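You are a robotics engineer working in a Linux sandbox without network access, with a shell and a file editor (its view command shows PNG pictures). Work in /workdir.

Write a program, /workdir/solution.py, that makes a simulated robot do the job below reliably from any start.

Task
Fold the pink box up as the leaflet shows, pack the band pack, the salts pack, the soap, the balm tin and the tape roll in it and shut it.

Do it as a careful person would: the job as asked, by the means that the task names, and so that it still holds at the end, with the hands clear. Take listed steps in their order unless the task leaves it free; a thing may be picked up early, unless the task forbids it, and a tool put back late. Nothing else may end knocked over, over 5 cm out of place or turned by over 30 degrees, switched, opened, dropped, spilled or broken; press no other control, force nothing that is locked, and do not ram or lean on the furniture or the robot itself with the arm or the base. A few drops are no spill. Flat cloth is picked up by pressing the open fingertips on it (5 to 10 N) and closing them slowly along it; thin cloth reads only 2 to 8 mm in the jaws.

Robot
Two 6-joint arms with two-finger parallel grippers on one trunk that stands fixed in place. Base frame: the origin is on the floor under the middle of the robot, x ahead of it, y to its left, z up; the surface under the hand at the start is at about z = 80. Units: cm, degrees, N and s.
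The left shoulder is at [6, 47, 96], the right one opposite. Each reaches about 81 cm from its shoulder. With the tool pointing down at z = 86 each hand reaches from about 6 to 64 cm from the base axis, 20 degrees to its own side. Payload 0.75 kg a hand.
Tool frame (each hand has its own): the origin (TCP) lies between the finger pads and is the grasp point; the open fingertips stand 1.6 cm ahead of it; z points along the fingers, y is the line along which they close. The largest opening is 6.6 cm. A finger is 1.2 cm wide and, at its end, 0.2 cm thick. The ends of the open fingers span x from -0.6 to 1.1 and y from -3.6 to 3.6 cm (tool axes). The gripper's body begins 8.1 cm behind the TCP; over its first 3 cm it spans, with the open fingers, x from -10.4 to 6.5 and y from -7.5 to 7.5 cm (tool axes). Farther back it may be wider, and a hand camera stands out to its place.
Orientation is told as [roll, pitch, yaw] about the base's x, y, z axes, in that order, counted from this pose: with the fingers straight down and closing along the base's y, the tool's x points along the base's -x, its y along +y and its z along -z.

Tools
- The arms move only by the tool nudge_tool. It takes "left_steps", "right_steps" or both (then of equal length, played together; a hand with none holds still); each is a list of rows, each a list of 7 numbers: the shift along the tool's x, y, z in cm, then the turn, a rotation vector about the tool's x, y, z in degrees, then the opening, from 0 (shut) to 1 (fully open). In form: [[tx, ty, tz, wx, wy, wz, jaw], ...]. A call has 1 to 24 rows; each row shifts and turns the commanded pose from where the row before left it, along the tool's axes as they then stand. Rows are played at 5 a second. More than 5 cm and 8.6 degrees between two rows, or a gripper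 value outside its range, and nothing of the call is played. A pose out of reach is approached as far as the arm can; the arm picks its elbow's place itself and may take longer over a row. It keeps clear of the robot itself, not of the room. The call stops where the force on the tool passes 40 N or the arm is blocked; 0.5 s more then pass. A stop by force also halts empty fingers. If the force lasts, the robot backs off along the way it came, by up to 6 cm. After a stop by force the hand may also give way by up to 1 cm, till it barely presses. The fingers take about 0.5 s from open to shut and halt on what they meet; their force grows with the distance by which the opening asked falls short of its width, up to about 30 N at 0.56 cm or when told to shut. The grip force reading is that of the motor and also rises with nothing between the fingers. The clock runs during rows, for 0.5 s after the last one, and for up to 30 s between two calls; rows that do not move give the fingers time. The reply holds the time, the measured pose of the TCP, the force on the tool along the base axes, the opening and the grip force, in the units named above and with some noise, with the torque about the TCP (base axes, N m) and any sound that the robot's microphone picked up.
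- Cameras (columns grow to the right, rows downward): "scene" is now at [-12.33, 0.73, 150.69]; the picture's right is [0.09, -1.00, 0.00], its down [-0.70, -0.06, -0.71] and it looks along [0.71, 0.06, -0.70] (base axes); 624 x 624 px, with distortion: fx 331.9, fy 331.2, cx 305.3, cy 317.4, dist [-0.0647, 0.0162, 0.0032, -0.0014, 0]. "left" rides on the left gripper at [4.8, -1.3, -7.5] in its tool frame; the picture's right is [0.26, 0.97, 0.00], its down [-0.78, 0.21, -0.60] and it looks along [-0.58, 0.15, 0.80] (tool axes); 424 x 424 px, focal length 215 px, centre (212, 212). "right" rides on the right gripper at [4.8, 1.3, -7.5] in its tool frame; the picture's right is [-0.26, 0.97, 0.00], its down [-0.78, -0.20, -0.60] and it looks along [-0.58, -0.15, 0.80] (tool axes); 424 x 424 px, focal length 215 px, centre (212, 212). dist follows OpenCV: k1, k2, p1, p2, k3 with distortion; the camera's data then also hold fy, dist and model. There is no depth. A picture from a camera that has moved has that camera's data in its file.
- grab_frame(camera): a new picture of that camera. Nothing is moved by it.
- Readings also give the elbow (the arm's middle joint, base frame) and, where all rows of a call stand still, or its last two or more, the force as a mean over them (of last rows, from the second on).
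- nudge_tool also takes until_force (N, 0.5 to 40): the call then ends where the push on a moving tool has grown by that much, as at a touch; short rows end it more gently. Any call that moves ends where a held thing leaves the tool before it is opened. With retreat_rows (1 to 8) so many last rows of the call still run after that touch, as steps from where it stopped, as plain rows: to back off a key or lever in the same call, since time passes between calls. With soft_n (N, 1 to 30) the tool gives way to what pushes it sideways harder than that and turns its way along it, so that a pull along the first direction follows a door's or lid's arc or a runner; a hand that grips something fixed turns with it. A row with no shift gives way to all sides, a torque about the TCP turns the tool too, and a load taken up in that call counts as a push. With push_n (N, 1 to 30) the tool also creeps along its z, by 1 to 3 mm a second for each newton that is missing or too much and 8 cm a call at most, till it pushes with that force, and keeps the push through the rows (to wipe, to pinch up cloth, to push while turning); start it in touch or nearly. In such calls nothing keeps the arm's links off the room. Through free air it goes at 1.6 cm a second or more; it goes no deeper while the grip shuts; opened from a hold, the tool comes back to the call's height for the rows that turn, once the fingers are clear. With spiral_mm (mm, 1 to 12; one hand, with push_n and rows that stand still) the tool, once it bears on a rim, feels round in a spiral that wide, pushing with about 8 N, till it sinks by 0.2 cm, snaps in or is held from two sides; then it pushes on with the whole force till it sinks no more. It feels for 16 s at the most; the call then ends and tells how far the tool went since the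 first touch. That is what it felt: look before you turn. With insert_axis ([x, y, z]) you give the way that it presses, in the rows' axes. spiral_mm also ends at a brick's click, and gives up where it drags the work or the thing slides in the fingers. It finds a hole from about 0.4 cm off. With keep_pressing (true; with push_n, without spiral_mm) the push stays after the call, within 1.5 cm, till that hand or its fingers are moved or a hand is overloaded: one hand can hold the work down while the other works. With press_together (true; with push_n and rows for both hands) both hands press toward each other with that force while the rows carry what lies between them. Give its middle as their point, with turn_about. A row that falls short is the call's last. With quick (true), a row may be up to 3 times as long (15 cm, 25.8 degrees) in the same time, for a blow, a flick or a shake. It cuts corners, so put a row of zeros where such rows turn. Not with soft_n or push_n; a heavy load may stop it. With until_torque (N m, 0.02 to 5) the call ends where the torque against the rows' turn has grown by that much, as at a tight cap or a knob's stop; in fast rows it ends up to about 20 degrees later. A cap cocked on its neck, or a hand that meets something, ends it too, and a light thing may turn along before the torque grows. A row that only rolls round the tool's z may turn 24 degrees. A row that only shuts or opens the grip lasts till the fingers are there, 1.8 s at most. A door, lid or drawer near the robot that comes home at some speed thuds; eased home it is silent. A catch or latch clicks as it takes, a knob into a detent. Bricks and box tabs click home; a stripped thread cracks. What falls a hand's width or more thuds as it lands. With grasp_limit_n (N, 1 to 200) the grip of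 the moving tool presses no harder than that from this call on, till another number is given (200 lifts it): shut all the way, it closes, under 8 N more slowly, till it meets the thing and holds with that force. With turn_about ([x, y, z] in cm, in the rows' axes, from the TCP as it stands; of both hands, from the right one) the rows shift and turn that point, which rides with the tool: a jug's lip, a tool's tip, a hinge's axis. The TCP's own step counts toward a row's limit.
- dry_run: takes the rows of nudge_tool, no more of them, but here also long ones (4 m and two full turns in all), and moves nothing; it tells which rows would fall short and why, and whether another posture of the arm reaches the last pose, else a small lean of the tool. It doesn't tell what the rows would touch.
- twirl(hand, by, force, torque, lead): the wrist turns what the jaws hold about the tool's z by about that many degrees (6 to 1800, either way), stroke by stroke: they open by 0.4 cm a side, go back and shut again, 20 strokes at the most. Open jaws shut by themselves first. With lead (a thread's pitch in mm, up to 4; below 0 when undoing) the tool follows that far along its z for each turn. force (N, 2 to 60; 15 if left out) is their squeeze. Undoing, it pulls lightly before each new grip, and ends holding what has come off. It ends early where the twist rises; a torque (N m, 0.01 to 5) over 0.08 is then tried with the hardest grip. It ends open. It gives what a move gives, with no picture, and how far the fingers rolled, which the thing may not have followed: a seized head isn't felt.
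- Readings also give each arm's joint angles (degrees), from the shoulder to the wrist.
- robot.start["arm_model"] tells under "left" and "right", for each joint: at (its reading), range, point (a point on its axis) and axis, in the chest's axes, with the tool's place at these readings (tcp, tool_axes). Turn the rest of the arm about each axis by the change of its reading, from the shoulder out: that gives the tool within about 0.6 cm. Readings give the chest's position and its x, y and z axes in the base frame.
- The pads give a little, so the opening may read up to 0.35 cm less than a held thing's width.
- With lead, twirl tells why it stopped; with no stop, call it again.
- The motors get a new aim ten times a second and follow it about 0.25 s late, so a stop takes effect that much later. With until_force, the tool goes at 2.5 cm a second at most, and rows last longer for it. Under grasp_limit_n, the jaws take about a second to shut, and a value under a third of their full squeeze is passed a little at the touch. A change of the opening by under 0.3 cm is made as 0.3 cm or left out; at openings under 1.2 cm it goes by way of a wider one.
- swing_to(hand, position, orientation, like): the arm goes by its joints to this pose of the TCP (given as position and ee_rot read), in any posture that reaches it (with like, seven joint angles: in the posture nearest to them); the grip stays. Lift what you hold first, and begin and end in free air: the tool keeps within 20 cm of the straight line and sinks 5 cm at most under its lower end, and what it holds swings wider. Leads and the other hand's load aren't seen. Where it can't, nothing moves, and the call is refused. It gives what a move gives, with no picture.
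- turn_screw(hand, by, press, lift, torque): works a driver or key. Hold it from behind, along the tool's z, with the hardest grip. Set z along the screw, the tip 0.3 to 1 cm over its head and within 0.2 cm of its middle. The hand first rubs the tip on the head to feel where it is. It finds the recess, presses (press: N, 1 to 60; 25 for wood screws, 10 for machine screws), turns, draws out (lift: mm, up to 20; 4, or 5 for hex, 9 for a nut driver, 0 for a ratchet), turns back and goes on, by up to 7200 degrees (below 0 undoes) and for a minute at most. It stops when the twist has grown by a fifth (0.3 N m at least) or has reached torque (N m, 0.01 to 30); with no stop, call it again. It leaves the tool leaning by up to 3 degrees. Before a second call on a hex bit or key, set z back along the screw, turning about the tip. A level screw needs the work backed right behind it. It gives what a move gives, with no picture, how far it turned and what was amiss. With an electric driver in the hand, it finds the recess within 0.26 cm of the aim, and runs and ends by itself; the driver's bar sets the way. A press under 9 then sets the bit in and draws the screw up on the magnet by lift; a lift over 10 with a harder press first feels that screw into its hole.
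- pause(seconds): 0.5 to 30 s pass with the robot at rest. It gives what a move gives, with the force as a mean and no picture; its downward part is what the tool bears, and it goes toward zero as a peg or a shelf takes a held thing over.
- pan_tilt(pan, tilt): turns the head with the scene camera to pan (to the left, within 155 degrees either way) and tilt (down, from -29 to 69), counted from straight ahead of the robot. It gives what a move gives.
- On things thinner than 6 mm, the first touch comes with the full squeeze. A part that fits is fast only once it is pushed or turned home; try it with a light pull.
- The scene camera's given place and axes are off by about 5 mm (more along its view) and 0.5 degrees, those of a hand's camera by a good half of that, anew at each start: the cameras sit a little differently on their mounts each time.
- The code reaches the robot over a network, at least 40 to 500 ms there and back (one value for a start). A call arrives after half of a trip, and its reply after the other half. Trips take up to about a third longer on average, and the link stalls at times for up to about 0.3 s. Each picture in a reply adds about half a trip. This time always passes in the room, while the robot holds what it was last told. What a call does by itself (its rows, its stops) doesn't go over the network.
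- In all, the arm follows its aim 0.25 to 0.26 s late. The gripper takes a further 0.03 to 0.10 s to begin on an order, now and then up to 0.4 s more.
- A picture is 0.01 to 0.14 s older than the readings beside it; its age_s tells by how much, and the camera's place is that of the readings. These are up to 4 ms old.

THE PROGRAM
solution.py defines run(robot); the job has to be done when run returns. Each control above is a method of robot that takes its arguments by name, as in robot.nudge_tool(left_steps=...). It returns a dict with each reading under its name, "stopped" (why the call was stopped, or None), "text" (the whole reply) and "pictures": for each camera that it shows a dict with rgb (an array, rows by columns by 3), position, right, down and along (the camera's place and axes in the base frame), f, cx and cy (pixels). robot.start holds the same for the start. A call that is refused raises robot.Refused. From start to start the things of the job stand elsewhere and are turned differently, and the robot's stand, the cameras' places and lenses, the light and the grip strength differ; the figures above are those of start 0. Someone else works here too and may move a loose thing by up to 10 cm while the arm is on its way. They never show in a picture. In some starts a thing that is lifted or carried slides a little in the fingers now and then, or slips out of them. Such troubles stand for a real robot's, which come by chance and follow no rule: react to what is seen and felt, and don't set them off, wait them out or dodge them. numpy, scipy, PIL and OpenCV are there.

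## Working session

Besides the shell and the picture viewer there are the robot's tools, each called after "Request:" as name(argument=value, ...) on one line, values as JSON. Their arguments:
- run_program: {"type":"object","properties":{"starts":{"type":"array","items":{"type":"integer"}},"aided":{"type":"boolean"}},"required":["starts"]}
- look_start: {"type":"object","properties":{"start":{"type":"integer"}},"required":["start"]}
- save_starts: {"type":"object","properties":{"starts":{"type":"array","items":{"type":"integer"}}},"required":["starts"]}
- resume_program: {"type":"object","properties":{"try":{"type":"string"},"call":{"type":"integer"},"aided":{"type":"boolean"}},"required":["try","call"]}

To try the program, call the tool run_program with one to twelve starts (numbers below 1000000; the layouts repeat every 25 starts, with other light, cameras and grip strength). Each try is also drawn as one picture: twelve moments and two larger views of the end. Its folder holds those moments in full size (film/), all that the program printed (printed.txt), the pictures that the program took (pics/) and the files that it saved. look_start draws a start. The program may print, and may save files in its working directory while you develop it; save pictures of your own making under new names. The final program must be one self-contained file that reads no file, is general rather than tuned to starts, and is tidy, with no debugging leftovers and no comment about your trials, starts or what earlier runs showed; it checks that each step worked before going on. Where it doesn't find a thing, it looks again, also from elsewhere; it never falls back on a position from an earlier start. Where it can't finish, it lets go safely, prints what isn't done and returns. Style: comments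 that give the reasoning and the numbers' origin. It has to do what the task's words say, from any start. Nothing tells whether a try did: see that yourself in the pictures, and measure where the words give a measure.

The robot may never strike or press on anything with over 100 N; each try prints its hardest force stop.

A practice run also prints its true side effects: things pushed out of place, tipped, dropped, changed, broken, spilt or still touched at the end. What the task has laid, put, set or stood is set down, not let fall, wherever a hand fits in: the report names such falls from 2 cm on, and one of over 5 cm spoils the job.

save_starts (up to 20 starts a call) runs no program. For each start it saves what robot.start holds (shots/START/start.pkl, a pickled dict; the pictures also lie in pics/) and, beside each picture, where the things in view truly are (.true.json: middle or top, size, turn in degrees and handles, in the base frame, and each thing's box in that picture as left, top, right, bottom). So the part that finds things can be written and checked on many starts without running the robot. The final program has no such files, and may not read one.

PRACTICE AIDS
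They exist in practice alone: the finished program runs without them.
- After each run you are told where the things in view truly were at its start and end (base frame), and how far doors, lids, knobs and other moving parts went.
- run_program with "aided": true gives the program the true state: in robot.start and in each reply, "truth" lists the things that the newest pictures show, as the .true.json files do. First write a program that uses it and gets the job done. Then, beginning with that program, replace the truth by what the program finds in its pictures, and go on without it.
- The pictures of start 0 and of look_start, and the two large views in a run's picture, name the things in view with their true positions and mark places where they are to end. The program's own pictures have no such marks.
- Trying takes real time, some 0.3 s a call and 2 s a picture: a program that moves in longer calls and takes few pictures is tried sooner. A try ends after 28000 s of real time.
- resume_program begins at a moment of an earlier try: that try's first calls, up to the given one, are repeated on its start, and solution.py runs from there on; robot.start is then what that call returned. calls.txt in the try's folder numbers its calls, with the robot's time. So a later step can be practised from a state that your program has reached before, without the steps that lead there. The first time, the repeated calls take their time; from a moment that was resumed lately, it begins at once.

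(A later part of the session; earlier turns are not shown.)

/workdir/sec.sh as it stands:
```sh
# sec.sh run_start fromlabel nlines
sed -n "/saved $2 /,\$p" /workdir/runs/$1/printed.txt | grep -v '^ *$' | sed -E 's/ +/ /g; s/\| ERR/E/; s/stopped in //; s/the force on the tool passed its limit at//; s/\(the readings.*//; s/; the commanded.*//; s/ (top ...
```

```bash
cd /workdir && for d in runs/077_* runs/079_*; do echo -n "${d: -3} "; grep -E "wall up|straddled|   240|^look.* l .*\) front=.* side" $d/printed.txt | grep -B1 -A2 "wall up" | sed -E 's/ +/ /g; s/^look.*\) (front=[^|]*)\| ERR(.*)/\n   \1/; s/ wall up err \[([^]]*)\].* F \[([^]]*)\] \[[^]]*\]/ UP[\1]/; s/ straddled err \[([^]]*)\].* F \[([^]]*)\] \[[^]]*\]/ STR[\1]/; s/ 240 err \[([^]]*)\].*/ 240[\1]/; s/ (side.|front|frontE.)=(8[89]|9[0-3])\b//g; s/frontE/E/g; s/^--//' | tr '\n' ' ' | sed 's/  */ /g; s/ front=/\n    front=/2g'; echo; done | cut -c1-200
```

```text
102  front=46 side-=86 UP[ 0.1 -0.2 -0.1] E-=96 top=81
    front=86 STR[-0. -0. 0.] top=94
    front=85 inner=16 240[ 0.1 -0.2 0.4] 
104  front=36 side+=85 UP[ 0. -0.4 -0.1] backE+=70 E+=96 STR[-0.1 0.1 -0.3] top=99 inner=9 backE+=70 240[ 0.1 -0.2 0.3] 
106  front=37 side+=84 UP[0. 0. 0.] top=106
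    front=61 E+=97 STR[ 0.4 -0.3 1.3] E+=99 top=101 inner=6
    front=65 240[0. 0. 0.]
    front=39 side+=87 UP[ 0.4 -0.1 0.6] top=77 inner=1
    front=81 side+=83 STR[-0.4 0.1 -1.8] top=92 inner=39 240[-0.2 0.1 -0.1] 
108  front=43 side+=84 side-=85 UP[ 0.3 -0.3 -0.7] top=92 E+=99 STR[-0.6 -0.3 -0.9] E+=94 top=99 inner=23 240[-0.2 -0. 0. ] 
104  front=36 UP[ 0.4 -0.2 -0.5] E-=97 backE+=73 top=99
    front=76 inner=3 STR[ 0. -0. 0.5] E-=96 top=92 inner=14
    front=78 backE+=73 240[ 0.1 -0.1 0. ] 
106  front=48 side+=84 UP[ 0.4 0.1 -0.4] top=96
    front=85 E+=107 STR[-0.2 -0.1 -0.3] top=97
    front=87 inner=15 240[-0.2 -0.2 -0. ] 
107  front=38 side+=84 UP[ 0. -0.2 -0. ] E+=97 STR[-0.1 -0. -0. ] top=99 inner=9 240[-0.2 0.1 -0.1] 
108  front=41 side-=85 UP[ 0.6 -0.4 -1. ] top=89 STR[ 0.1 -0. -0.3] top=99 inner=11 240[ 0.1 -0.1 -0. ] 
109  front=43 UP[ 0. -0.3 -0.3] top=84 STR[-0.1 -0. -0.2] top=99 inner=8 240[-0. -0.1 -0. ] 
110  front=37 side-=86 UP[ 0.2 -0.3 -0.7] E-=122 top=92 STR[0. 0.2 0.5] E-=122 top=93 240[0. 0. 0.]
    front=51 UP[0.4 0.2 1.8] STR[ 0. -0.1 0. ] top=90 240[ 0.3 0.2 -0.1] 
112  front=44 side+=82 UP[ 0.1 -0.2 -0.7] top=93 E+=132 STR[-0.1 -0.2 0.7] E+=131 top=93 240[0. 0. 0.]
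    front=52 UP[0.3 0.4 1.8] top=84 inner=8 STR[ 0. 0. -0.2] top=98 inner=10 240[0.2 0.4 0.1] 
113  front=43 side-=86 UP[ 0.3 -0.4 -1.6] E-=112 top=92 inner=2 E+=97 STR[ 0.1 -0. 0.4] E-=111 top=93 inner=4 240[0. 0. 0.]
    front=50 side+=86 UP[0.4 0.1 0.8] top=82 inner=20 STR[-0.2 -0.1 -0.4] top=93 inner=21
    front=87 240[-0. 0. -0.1] 
118  front=35 side+=84 side-=87 UP[ 0.5 0.1 -0.5] E-=119 top=93 STR[-0.2 -0.2 0.6] E-=118 top=94 240[0. 0. 0.]
    front=50 UP[0.7 1. 2.3] inner=13 top=91
    front=62 STR[-0.2 -0.1 0.1] inner=15 top=97
    front=59 240[0. 0. 0.]
    front=39 side+=80 UP[1.1 1.6 4.2] E-=86 inner=11 top=81
    front=50 STR[-0.1 0. -0.1] E-=87 inner=16
    front=29 top=108 240[-0. -0.5 0.9]
    front=52 side+=77 UP[1.3 1.7 4. ] E-=76 inner=13
    front=14 top=93 E+=79 STR[ 0. -0. -0.1] E+=79 E-=77 inner=13
    front=5 top=93 240[-0.2 0.1 0.1]
    front=38 side+=79 UP[1.5 1.6 3.6] E-=76 side-=84 inner=12
    front=14 top=93 STR[ 0.1 -0.1 0.2] E+=79 E-=74 inner=13
    front=4 top=93 240[ 0.1 -0. 0.2] 
121  front=43 side+=86 UP[-0. -0.2 -0.1] E-=94 top=77 E+=96 STR[-0.3 -0. -0.3] top=99 inner=9 240[-0.2 -0. -0.1] 
123  front=46 side-=86 UP[ 0.3 -0.1 -0.6] E-=94 top=91 inner=2 STR[ 0.1 -0.1 -0. ] top=99 inner=14 240[0. 0.1 0.1] 
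124  front=46 UP[ 0.3 0.1 -0.3] top=82 STR[-0.1 -0.3 -0.1] top=99 inner=32 240[-0.1 -0.1 -0. ] 
```

```bash
cd /workdir && for s in 104 106 112 107 110 113; do echo "-- $s"; sh sec.sh 079_start$s packed 14 | grep -v sync | sed '1,2d; /^Trying/,$d; /saved/,$d' | sed -E 's/s[0-9]+\/[0-9]+ h[0-9]+\/[0-9]+ //'; done
```

```text
-- 104
look 838 l box [40.5 21.5] -1.5 ([-0.1 -0.1]) E
 flap held err [ 0.2 -0. -0. ] w2.2/0.0 gf 0.0 F [-8 -3 2] [40.6, 21.6] wing+=103
 back up err [-0.1 -0.1 0. ] w0.3/0.0 gf 13.4 F [-8 10 -3] [41.0, 21.6] flap=63 lid=10 wing+=103
look 850 l box [41.1 21.6] -1.9 ([ 0.1 -0. ]) lid=-1 back=30 E
 STOP 853 row 20 (left hand):  56 N 
 over err [0. 0. 0.] w6.6/6.6 gf 0.9 F [2 1 1] [41.9, 20.2] flap=56 lid=-7
 tucked err [0. 0. 0.] w6.6/6.6 gf 0.9 F [2 1 1] [41.9, 20.2] flap=56 lid=-7
look 863 l box [41.9 19.5] 0.2 ([-0. -0.1]) flap=77 lid=87 back=93 E flap=21 lid=98 back=62
-- 106
look 833 l box [40.4 20.9] -0.1 ([-0.1 0. ]) E
 flap held err [-0.4 -0.6 -0.2] w2.1/0.0 gf 0.0 F [-1 -1 -6] [40.5, 20.9]
 back up err [-0.3 -0.3 -0.3] w0.2/0.0 gf 14.1 F [-9 11 -3] [40.8, 20.9] flap=62 lid=10
look 845 l box [40.7 20.9] -0.4 ([-0.1 0. ]) lid=0 back=30 E
 STOP 848 row 21 (left hand):  45 N 
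 over err [0. 0. 0.] w6.6/6.6 gf 0.3 F [4 1 4] [42.2, 19.0] flap=62 lid=-5 side-=91 back=91
 tucked err [0. 0. 0.] w6.6/6.6 gf 0.3 F [4 1 4] [42.2, 19.0] flap=62 lid=-5 side-=91 back=91
look 858 l box [41.9 18.1] 0.7 ([-0.2 -0.1]) flap=80 lid=89 back=91 E flap=18 lid=101 back=58
-- 112
look 774 l box [39.6 22.2] -0.5 ([0. 0.3]) E
 flap held err [-0. -0.1 -0.1] w1.6/0.0 gf 0.1 F [ 6 2 -4] [39.6, 21.9]
 back up err [-0.1 -0.1 0. ] w0.2/0.0 gf 13.4 F [-6 8 -2] [39.9, 22.0] flap=69 lid=10
look 786 l box [39.9 22.3] -1.3 ([-0. 0.4]) lid=2 back=30 E
 STOP 789 row 20 (left hand):  48 N 
 over err [0. 0. 0.] w6.6/6.6 gf 0.5 F [3 1 1] [40.9, 20.4] flap=67 lid=-6 back=91
 tucked err [0. 0. 0.] w6.6/6.6 gf 0.5 F [3 1 1] [40.9, 20.4] flap=67 lid=-6 back=91
look 799 l box [40.9 19.6] 2.6 ([0. 0.2]) flap=80 lid=89 back=91 E flap=13 lid=98
-- 107
look 837 l box [40.8 23.9] -0.6 ([0.2 0.1]) E top=-10
 flap held err [-0. -0.6 -0.4] w2.1/0.0 gf 0.1 F [ 9 3 -4] [40.6, 23.8] wing+=103
 back up err [ 0.2 0. -0. ] w0.2/0.0 gf 13.0 F [-2 5 3] [40.3, 23.9] flap=69 lid=13 wing+=103
look 849 l box [40.4 24. ] -0.6 ([0.1 0.1]) lid=1 back=28 E top=-10
 over err [0.8 1.7 1. ] w6.7/6.6 gf 1.9 F [-15 24 26] [40.7, 23.2] flap=60 lid=21
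 tucked err [ 0.1 -0. -0.1] w3.0/3.1 gf 4.3 F [-8 12 3] [40.1, 21.2] flap=146 lid=80 back=87
 down err [0.1 0.1 0. ] w5.6/5.5 gf 0.0 F [ 8 -9 0] [40.1, 21.3] flap=91 lid=89 back=91
 pressed err [-0.1 0.2 -0.5] w5.6/5.5 gf 0.0 F [-7 7 3] [40.1, 21.3] flap=88 lid=92 back=90
look 866 l box [40.5 21.9] -3.6 ([0.4 0.6]) lid=85 E top=-10 inner=10
-- 110
look 805 l box [40.8 22.8] 0.3 ([0.3 0.2]) E
 flap held err [ 0.1 -0.1 0.2] w2.1/0.0 gf 0.0 F [-5 -2 2] [40.5, 22.6]
 back up err [-0.1 -0.1 0.3] w0.2/0.0 gf 14.6 F [-4 5 -1] [40.5, 22.7] lid=11
look 817 l box [40.9 22.9] 0.4 ([0.4 0.2]) lid=1 back=28 E
 over err [-0. 0.2 0.1] w6.6/6.6 gf 0.0 F [-8 6 0] [40.6, 22.6] flap=65 lid=35 back=91
 tucked err [-0.2 -0.2 0.4] w2.9/3.1 gf 3.8 F [-8 12 2] [40.3, 22.5] flap=114 lid=77 back=91
 down err [-0.1 -0. 0.4] w5.5/5.5 gf 0.3 F [ 8 -7 -2] [40.3, 22.8] flap=88 lid=92 back=88
 pressed err [-0.1 0. 0.1] w5.5/5.5 gf 0.1 F [-5 4 2] [40.3, 22.8] flap=86 lid=93 back=88
look 834 l box [40.2 23. ] 0.7 ([-0.1 0.2]) lid=87 E lid=-6
-- 113
look 766 r box [40.6 22.4] 0.3 ([ 0.3 -0. ]) E
look 773 l box [40.6 23.1] -1.8 ([ 0.4 -0. ]) E
 flap held err [ 0.1 -0.2 -0. ] w2.2/0.0 gf 0.1 F [-9 -4 1] [40.2, 23.1] side-=90 wing+=97
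 back up err [-0.1 -0.2 0.2] w0.3/0.0 gf 14.2 F [-7 9 0] [39.6, 23.3] flap=78 lid=12 side-=90 wing+=97
look 785 l box [39.8 23.2] -1.3 ([ 0.3 -0. ]) lid=1 back=27 E
 over err [0. 0. 0.2] w6.6/6.6 gf 0.1 F [-6 5 0] [39.4, 23.2] lid=33 side-=90
 tucked err [-0. -0.3 0.2] w2.9/3.1 gf 2.8 F [-7 9 2] [39.0, 23.7] flap=112 lid=79 side-=90 back=90
 down err [-0. -0.1 0.4] w5.4/5.5 gf 0.0 F [ 9 -8 -1] [39.0, 24.1] flap=89 lid=90 side-=90
 pressed err [-0.2 0.1 -0.3] w5.4/5.5 gf 0.1 F [ 1 -3 5] [39.0, 24.1] flap=87 lid=93 side-=90
look 802 l box [39.7 24.1] -1.2 ([ 0.7 -0. ]) lid=90 E
```

```bash
cd /workdir && wc -l src/*.py && cat src/00_head.py src/10_arm.py
```

```text
    59 src/00_head.py
   300 src/10_arm.py
   111 src/20_model.py
   355 src/30_vision.py
   114 src/35_goods.py
   138 src/40_moves.py
    32 src/45_look.py
   424 src/50_job.py
   147 src/55_pack.py
   106 src/57_lid.py
    69 src/58_main.py
    16 src/60_run.py
    22 src/dbg.py
    81 src/dev_job.py
    20 src/e1.py
    19 src/e2.py
    23 src/e3.py
    58 src/exp_base.py
    46 src/kin.py
    33 src/lib0.py
    24 src/x1.py
    36 src/x10.py
    10 src/x11.py
    28 src/x12.py
    28 src/x13.py
    28 src/x13_lid_ok.py
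    33 src/x14.py
    37 src/x15.py
     4 src/x16.py
    37 src/x17.py
    45 src/x2.py
    11 src/x20.py
    15 src/x21.py
    33 src/x22.py
    34 src/x3.py
    12 src/x4.py
     6 src/x5.py
    25 src/x6.py
    19 src/x7.py
    36 src/x8.py
    11 src/x9.py
  2685 total
import math
import re

import cv2
import numpy as np
from scipy.spatial.transform import Rotation

TABLE = 80.0            # height of the bench top, cm
OPEN = 6.6              # largest opening of the jaws, cm
TIP = np.array([0.3, 0.0, 1.6])         # midway between the fingertips, in tool axes
DOWN = np.diag([-1.0, 1.0, -1.0])       # tool axes at orientation [0, 0, 0]
X, Y, Z = np.eye(3)


class Trouble(Exception):
    """A step did not work and cannot be put right."""


# ---------------------------------------------------------------- geometry

def rot(v):
    """Rotation matrix of a rotation vector in radians."""
    a = math.sqrt(v[0] * v[0] + v[1] * v[1] + v[2] * v[2])
    if a < 1e-12:
        return np.eye(3)
    x, y, z = v[0] / a, v[1] / a, v[2] / a
    c, s = math.cos(a), math.sin(a)
    k = 1 - c
    return np.array([[c + x * x * k, x * y * k - z * s, x * z * k + y * s],
                     [x * y * k + z * s, c + y * y * k, y * z * k - x * s],
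                     [x * z * k - y * s, y * z * k + x * s, c + z * z * k]])


def turn(axis, degrees):
    return rot(unit(axis) * math.radians(degrees))


def rotvec(R):
    return Rotation.from_matrix(R).as_rotvec()


def unit(v):
    v = np.asarray(v, float)
    return v / np.linalg.norm(v)


def orthonormal(R):
    u, _, vt = np.linalg.svd(R)
    return u @ vt


def wrap(degrees, period=360.0):
    return (degrees + period / 2) % period - period / 2


def vec(*values):
    return np.array(values, float)


# ---------------------------------------------------------------- the arms

HAND = 21.7                     # cm from the wrist to the fingertips
MOVING = [0, 1, 3, 4, 5, 6]     # the third of the seven listed joints is rigid
STIFFNESS = 100 * vec(140, 280, 240, 30, 50, 20)     # N cm a radian, from pressing on the bench


class Chain:
    """Kinematics of one arm, from robot.start["arm_model"]."""

    def __init__(self, model, chest):
        self.at = np.radians(np.array(model["at"])[MOVING])
        self.range = np.radians(np.array(model["range"])[MOVING])
        self.point = np.array(model["point"])[MOVING] + chest
        self.axis = np.array([unit(model["axis"][j]) for j in MOVING])
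        self.tcp = np.array(model["tcp"]) + chest
        self.R = orthonormal(np.array(model["tool_axes"]).T)
        self.shoulder, elbow, wrist = self.point[[1, 2, 4]]
        self.length = np.linalg.norm(elbow - self.shoulder) + np.linalg.norm(wrist - elbow)
        self.wrist = (wrist - self.tcp) @ self.R        # in tool axes

    def forward(self, q):
        """TCP, tool axes, joint axes and joint places at the joint angles q."""
        R, t = np.eye(3), np.zeros(3)
        axes, points = [], []
        for a, p, d in zip(self.axis, self.point, q - self.at):
            axes.append(R @ a)
            points.append(R @ p + t)
            step = rot(a * d)
            R, t = R @ step, R @ (p - step @ p) + t
        return R @ self.tcp + t, R @ self.R, np.array(axes), np.array(points)

    def inverse(self, p, R, q):
        """Joint angles near q for a pose, and by how much they miss it (cm)."""
        q = q.copy()
        for _ in range(40):
            p1, R1, axes, points = self.forward(q)
            # A turn counts with the 20 cm from the wrist to the TCP.
            miss = np.r_[p - p1, 20 * rotvec(R @ R1.T)]
            if np.abs(miss).max() < 2e-3:
                break
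            J = np.vstack([np.cross(axes, p1 - points).T, 20 * axes.T])
            d = np.linalg.solve(J.T @ J + 0.3 * np.eye(6), J.T @ miss)
            q = np.clip(q + d * min(1, 0.4 / (np.abs(d).max() + 1e-12)), *self.range.T)
        return q, float(np.linalg.norm(miss))


class Pose:
    """The place of the point midway between the fingertips, the tool's axes, the opening (cm).

    press (N) is the push down on the bench; squeeze (cm) is how far the opening that is
    asked for falls short of the true one.
    """

    def __init__(self, tip, R, gap, press=0.0, squeeze=0.0):
        self.tip, self.R, self.gap = np.array(tip, float), R, gap
        self.press, self.squeeze = press, squeeze

    def but(self, shift=0.0, **changes):
        other = Pose(**dict(vars(self), **changes))
        other.tip += shift
        return other

    def toward(self, other, f):
        blend = {k: (1 - f) * v + f * getattr(other, k) for k, v in vars(self).items()}
        return Pose(**dict(blend, R=rot(f * rotvec(other.R @ self.R.T)) @ self.R))


class Arm:
    """One arm, driven in true coordinates.

    Two things stand between a command and the fingertips. Each joint trails its
    command by a dead band, which is learnt from the readings and added ahead of time.
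    And the readings are off by a turn and a shift, which the hand camera measures.
    """

    def __init__(self, robot, name):
        self.robot, self.name = robot, name
        start = robot.start
        self.chain = Chain(start["arm_model"][name], np.array(start["chest position"]))
        self.clicks = 0
        self.take(start)
        self.command = self.chain.forward(self.q)[:2]
        self.q_command = self.q.copy()
        self.learnt = np.zeros((2, 6))
        self.adrift = True              # the robot's own command is not known exactly
        self.twist, self.offset = np.eye(3), np.zeros(3)    # true pose from read pose
        self.sighted = False
        self.mount = np.zeros(3)        # the camera's true place less its given one, tool axes
        self.goal = self.pose()

    def take(self, reply):
        self.reply = reply
        self.clicks += " ".join(re.findall(r"heard: (.*)", reply["text"])).count("click")
        self.read_p = np.array(reply[self.name + "_position"], float)
        self.read_R = Rotation.from_euler(
            "xyz", reply[self.name + "_ee_rot"], degrees=True).as_matrix() @ DOWN
        self.width = reply[self.name + "_grip_width"]
        rough = np.radians(np.array(reply[self.name + "_joint angles"])[MOVING])
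        self.q = self.chain.inverse(self.read_p, self.read_R, rough)[0]

    def pose(self):
        R = self.twist @ self.read_R
        return Pose(self.read_p + self.offset + R @ TIP, R, self.width)

    def solve(self, pose, q):
        return self.chain.inverse(pose.tip - pose.R @ TIP - self.offset, self.twist.T @ pose.R, q)

    def load(self, pose, q):
        """Lead of the command over each joint that makes the pose's push."""
        tcp, R, axes, points = self.chain.forward(q)
        return -pose.press * np.cross(axes, tcp + R @ TIP - points)[:, 2] / STIFFNESS

    def band(self, q):
        """Lead of the command over each joint as it moves down (row 0) or up (row 1).

        Measured in slow steps. The shoulder's friction grows with the arm's reach.
        """
        wrist = self.chain.forward(q)[3][4]
        reach = np.linalg.norm((wrist - self.chain.shoulder)[:2])
        lift = max(0.5, 1.15 + 0.06 * (reach - 38))
        return self.learnt + np.radians([[-0.2, -lift, -0.55, -0.25, -0.3, -0.3],
                                         [0.25, 1.15, 0.45, 0.35, 0.35, 0.3]])

    def plan(self, poses, speed):
        """Rows that lead through the poses; a row takes 0.2 s and speed is in cm/s."""
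        path, last = [], self.goal
        for pose in poses:
            # A turn moves the wrist, 20 cm behind the tips, about 0.35 cm a degree.
            angle = math.degrees(np.linalg.norm(rotvec(pose.R @ last.R.T)))
            way = np.linalg.norm(pose.tip - last.tip)
            n = max(1, math.ceil(max(way, 0.2 * angle) / (0.2 * speed) - 0.01),
                    math.ceil(angle / 6.5), math.ceil(way / 3))
            path += [last.toward(pose, (i + 1) / n) for i in range(n)]
            last = pose
        rows, states = [], []
        # An arm that presses is bent out of the pose, and must not try to get back to it.
        q = self.solve(self.goal, self.q)[0] if self.goal.press else self.q
        p0, R0 = self.command
        lead = self.q_command - q - self.load(self.goal, q)
        rising, turned = self.goal.press > 0 > lead[1], q[1]
        for pose in path:
            q1, miss = self.solve(self.in_reach(pose, 0.15), q)
            if miss > 0.5:
                raise Trouble("a pose is out of the %s arm's reach" % self.name)
            band = self.band(q1)
            moves = np.abs(q1 - q) > math.radians(0.05)
            lead = np.where(moves, np.where(q1 > q, band[1], band[0]), np.clip(lead, *band))
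            if not -math.radians(0.25) < q1[1] - turned < math.radians(0.05):
                rising, turned = q1[1] < turned, q1[1]
            if pose.press > 0:
                # A shoulder at rest would swallow the push, and a rising one, given its
                # whole lead, would lift the fingertip off: both err toward pressing harder.
                lead[1] = band[0, 1] * max(0.25, 1 - pose.press / 13) if rising else band[1, 1]
            q_command = q1 + lead + self.load(pose, q1)
            q = np.where(moves, q1, q)
            p1, R1 = self.chain.forward(q_command)[:2]
            spin = rotvec(R0.T @ R1)
            n = max(math.ceil(np.linalg.norm(p1 - p0) / 4.9),
                    math.ceil(math.degrees(np.linalg.norm(spin)) / 8.5), 1)
            for i in range(n):
                Ri = R0 @ rot(spin * i / n)
                rows.append([float(v) for v in (*(Ri.T @ (p1 - p0) / n), *np.degrees(spin / n),
                                                min(1.0, max(0.0, (pose.gap - pose.squeeze) / OPEN)))])
                states.append((q_command, pose))
            p0, R0 = p1, R1
        return rows, states

    def posture(self, pose):
        """Joint angles for a pose, with the elbow up and the wrist bent down."""
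        q = np.radians([30.0, 25, 95, 0, 55, 30])
        wrist = pose.tip - HAND * pose.R[:, 2]
        pointing = rotvec(Rotation.align_vectors(pose.R[:, 2], -Z)[0].as_matrix())
        for f in (0.0, 0.35, 0.7, 1.0):
            R = rot(f * pointing) @ DOWN
            q = self.solve(Pose(wrist + HAND * R[:, 2], R, 0), q)[0]
        _, R, axes, _ = self.chain.forward(q)
        q[5] = math.radians(wrap(math.degrees(q[5] + rotvec(self.twist.T @ pose.R @ R.T) @ axes[5])))
        return self.solve(pose, q)

    def ease(self, poses, elbow=22):
        """Degrees left to the nearest awkward posture along a path; below 0 it is no good.

        Awkward are a joint's stop, an elbow near straight (it then reads 11) and a wrist
        near straight, where the forearm and the hand would have to spin against each other.
        """
        q, miss = self.posture(poses[0])
        least = math.inf
        for pose in poses:
            q, miss = self.solve(pose, q)
            if miss > 0.1:
                return -90 - miss
            a, (low, high) = np.degrees(q), np.degrees(self.chain.range.T)
            least = min(least, (a - low).min() - 6, (high - a).min() - 6, a[2] - elbow, abs(a[4]) - 14)
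        return least

    def in_reach(self, pose, margin):
        """The pose, drawn toward the shoulder by up to 4 cm if the arm is too short for it."""
        wrist = (pose.tip - pose.R @ TIP - self.offset + self.twist.T @ pose.R @ self.chain.wrist
                 - self.chain.shoulder)
        out = np.linalg.norm(wrist[:2])
        short = out - math.sqrt((self.chain.length - margin) ** 2 - wrist[2] ** 2)
        return pose.but(-np.clip(short, 0, 4) / out * wrist * vec(1, 1, 0))

    def travel(self, pose, over, speed=22.0, carrying=False):
        """Go to a pose through free air, with the fingertips at the height over or higher."""
        start = self.goal.but(press=0.0, squeeze=0.0)
        up, down = (self.in_reach(p.but(Z * (over - p.tip[2])), 0.6) if over > p.tip[2] + 0.2 else p
                    for p in (start, pose))
        path = [] if up is start else [up]
        self.learnt = 0.8 * self.learnt         # part of what was learnt holds in one posture only
        if self.adrift and self.move(up, speed=speed, carrying=carrying):
            self.find_command()
            path = []
        q0, (q1, miss) = self.solve(up, self.q)[0], self.posture(down)
        if miss > 0.1:
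            raise Trouble("a pose is out of the %s arm's reach" % self.name)
        # The joints are blended, so that the hand rolls the way its stops allow.
        n = 1 + int(np.abs(q1 - q0).max() / math.radians(20))
        for f in np.arange(1, n) / n:
            R = self.twist @ self.chain.forward(q0 + f * (q1 - q0))[1]
            path.append(self.in_reach(up.toward(down, f).but(R=R), 0.6))
        path += [down] if down is pose else [down, pose]
        if not self.move(*path, speed=speed, carrying=carrying):
            raise Trouble("the %s arm was stopped on its way" % self.name)

    def find_command(self):
        """After a stop, the robot's command lies somewhere within the dead bands.

        Each joint is turned to and fro, which lifts the hand by about 2 cm. What it
        trails by both ways, beyond its band, is the error of the command as reckoned here.
        """
        goal, errors = self.goal, []
        there = vec(1.2, -3.5, 2.2, 1.6, 1.8, 1.6)
        p, R = self.chain.forward(self.solve(goal, self.q)[0] + np.radians(there))[:2]
        R = self.twist @ R
        self.adrift = False
        for pose, way in ((goal.but(tip=p + self.offset + R @ TIP, R=R), there), (goal, -there)):
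            if not self.move(pose, speed=8):
                return
            band = self.band(self.q)
            errors.append(self.q_command - self.q - np.where(way > 0, band[1], band[0]))
        self.q_command = self.q_command - np.mean(errors, axis=0)
        self.command = self.chain.forward(self.q_command)[:2]
        self.errors = errors

    def move(self, *poses, speed=12.0, rest=0, carrying=False, **options):
        """Go through the poses; rest adds so many rows that stand still.

        Returns whether it got through. The robot also stops when a grip goes slack,
        which matters only while it is carrying something.
        """
        rows, states = self.plan(poses, speed)
        rows += [[0.0] * 6 + rows[-1][6:]] * rest
        states += states[-1:] * rest
        for i in range(0, len(rows), 24):
            self.take(self.robot.nudge_tool(**{self.name + "_steps": rows[i:i + 24]}, **options))
            self.q_command, self.goal = states[min(i + 24, len(rows)) - 1]
            self.command = self.chain.forward(self.q_command)[:2]
            stopped = self.reply["stopped"]
            if stopped or "out of reach" in self.reply["text"]:
                # The robot has dropped its command and holds where it is.
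                self.q_command, self.adrift = self.q.copy(), True
                self.command = self.chain.forward(self.q)[:2]
                self.goal = self.pose().but(gap=self.goal.gap)
                slack = re.search(r"row (\d+).*left the tool", stopped or "")
                if carrying or not slack:
                    return False
                left_over = [pose for _, pose in states[i + int(slack.group(1)) - 1:]]
                return self.move(*left_over, speed=speed, **options)
        return True

    def settle(self, within=0.08, tries=4, free=True):
        """Close in on the goal, and learn the dead bands on the way.

        A hand that may not be free would take a touch for friction, so it learns nothing for good.
        """
        known = self.learnt.copy()
        for _ in range(tries):
            now = self.pose()
            angle = np.linalg.norm(rotvec(self.goal.R @ now.R.T))
            if np.linalg.norm(now.tip - self.goal.tip) + 3 * angle < within + 0.02:
                break
            before = self.q
            wanted = self.solve(self.goal, before)[0] - before
            self.move(self.goal)
            band, lead = self.band(self.q), self.q_command - self.q
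            for j in np.flatnonzero(np.abs(wanted) > math.radians(0.05)):
                side = int(wanted[j] > 0)
                self.learnt[side, j] += 0.7 * np.clip(lead[j] - band[side, j], -0.01, 0.01)
        if not free:
            self.learnt = known

    def wait(self, seconds):
        self.take(self.robot.pause(seconds=seconds))

    def grip(self, gap, **options):
        return self.move(self.goal.but(gap=gap), **options)
```

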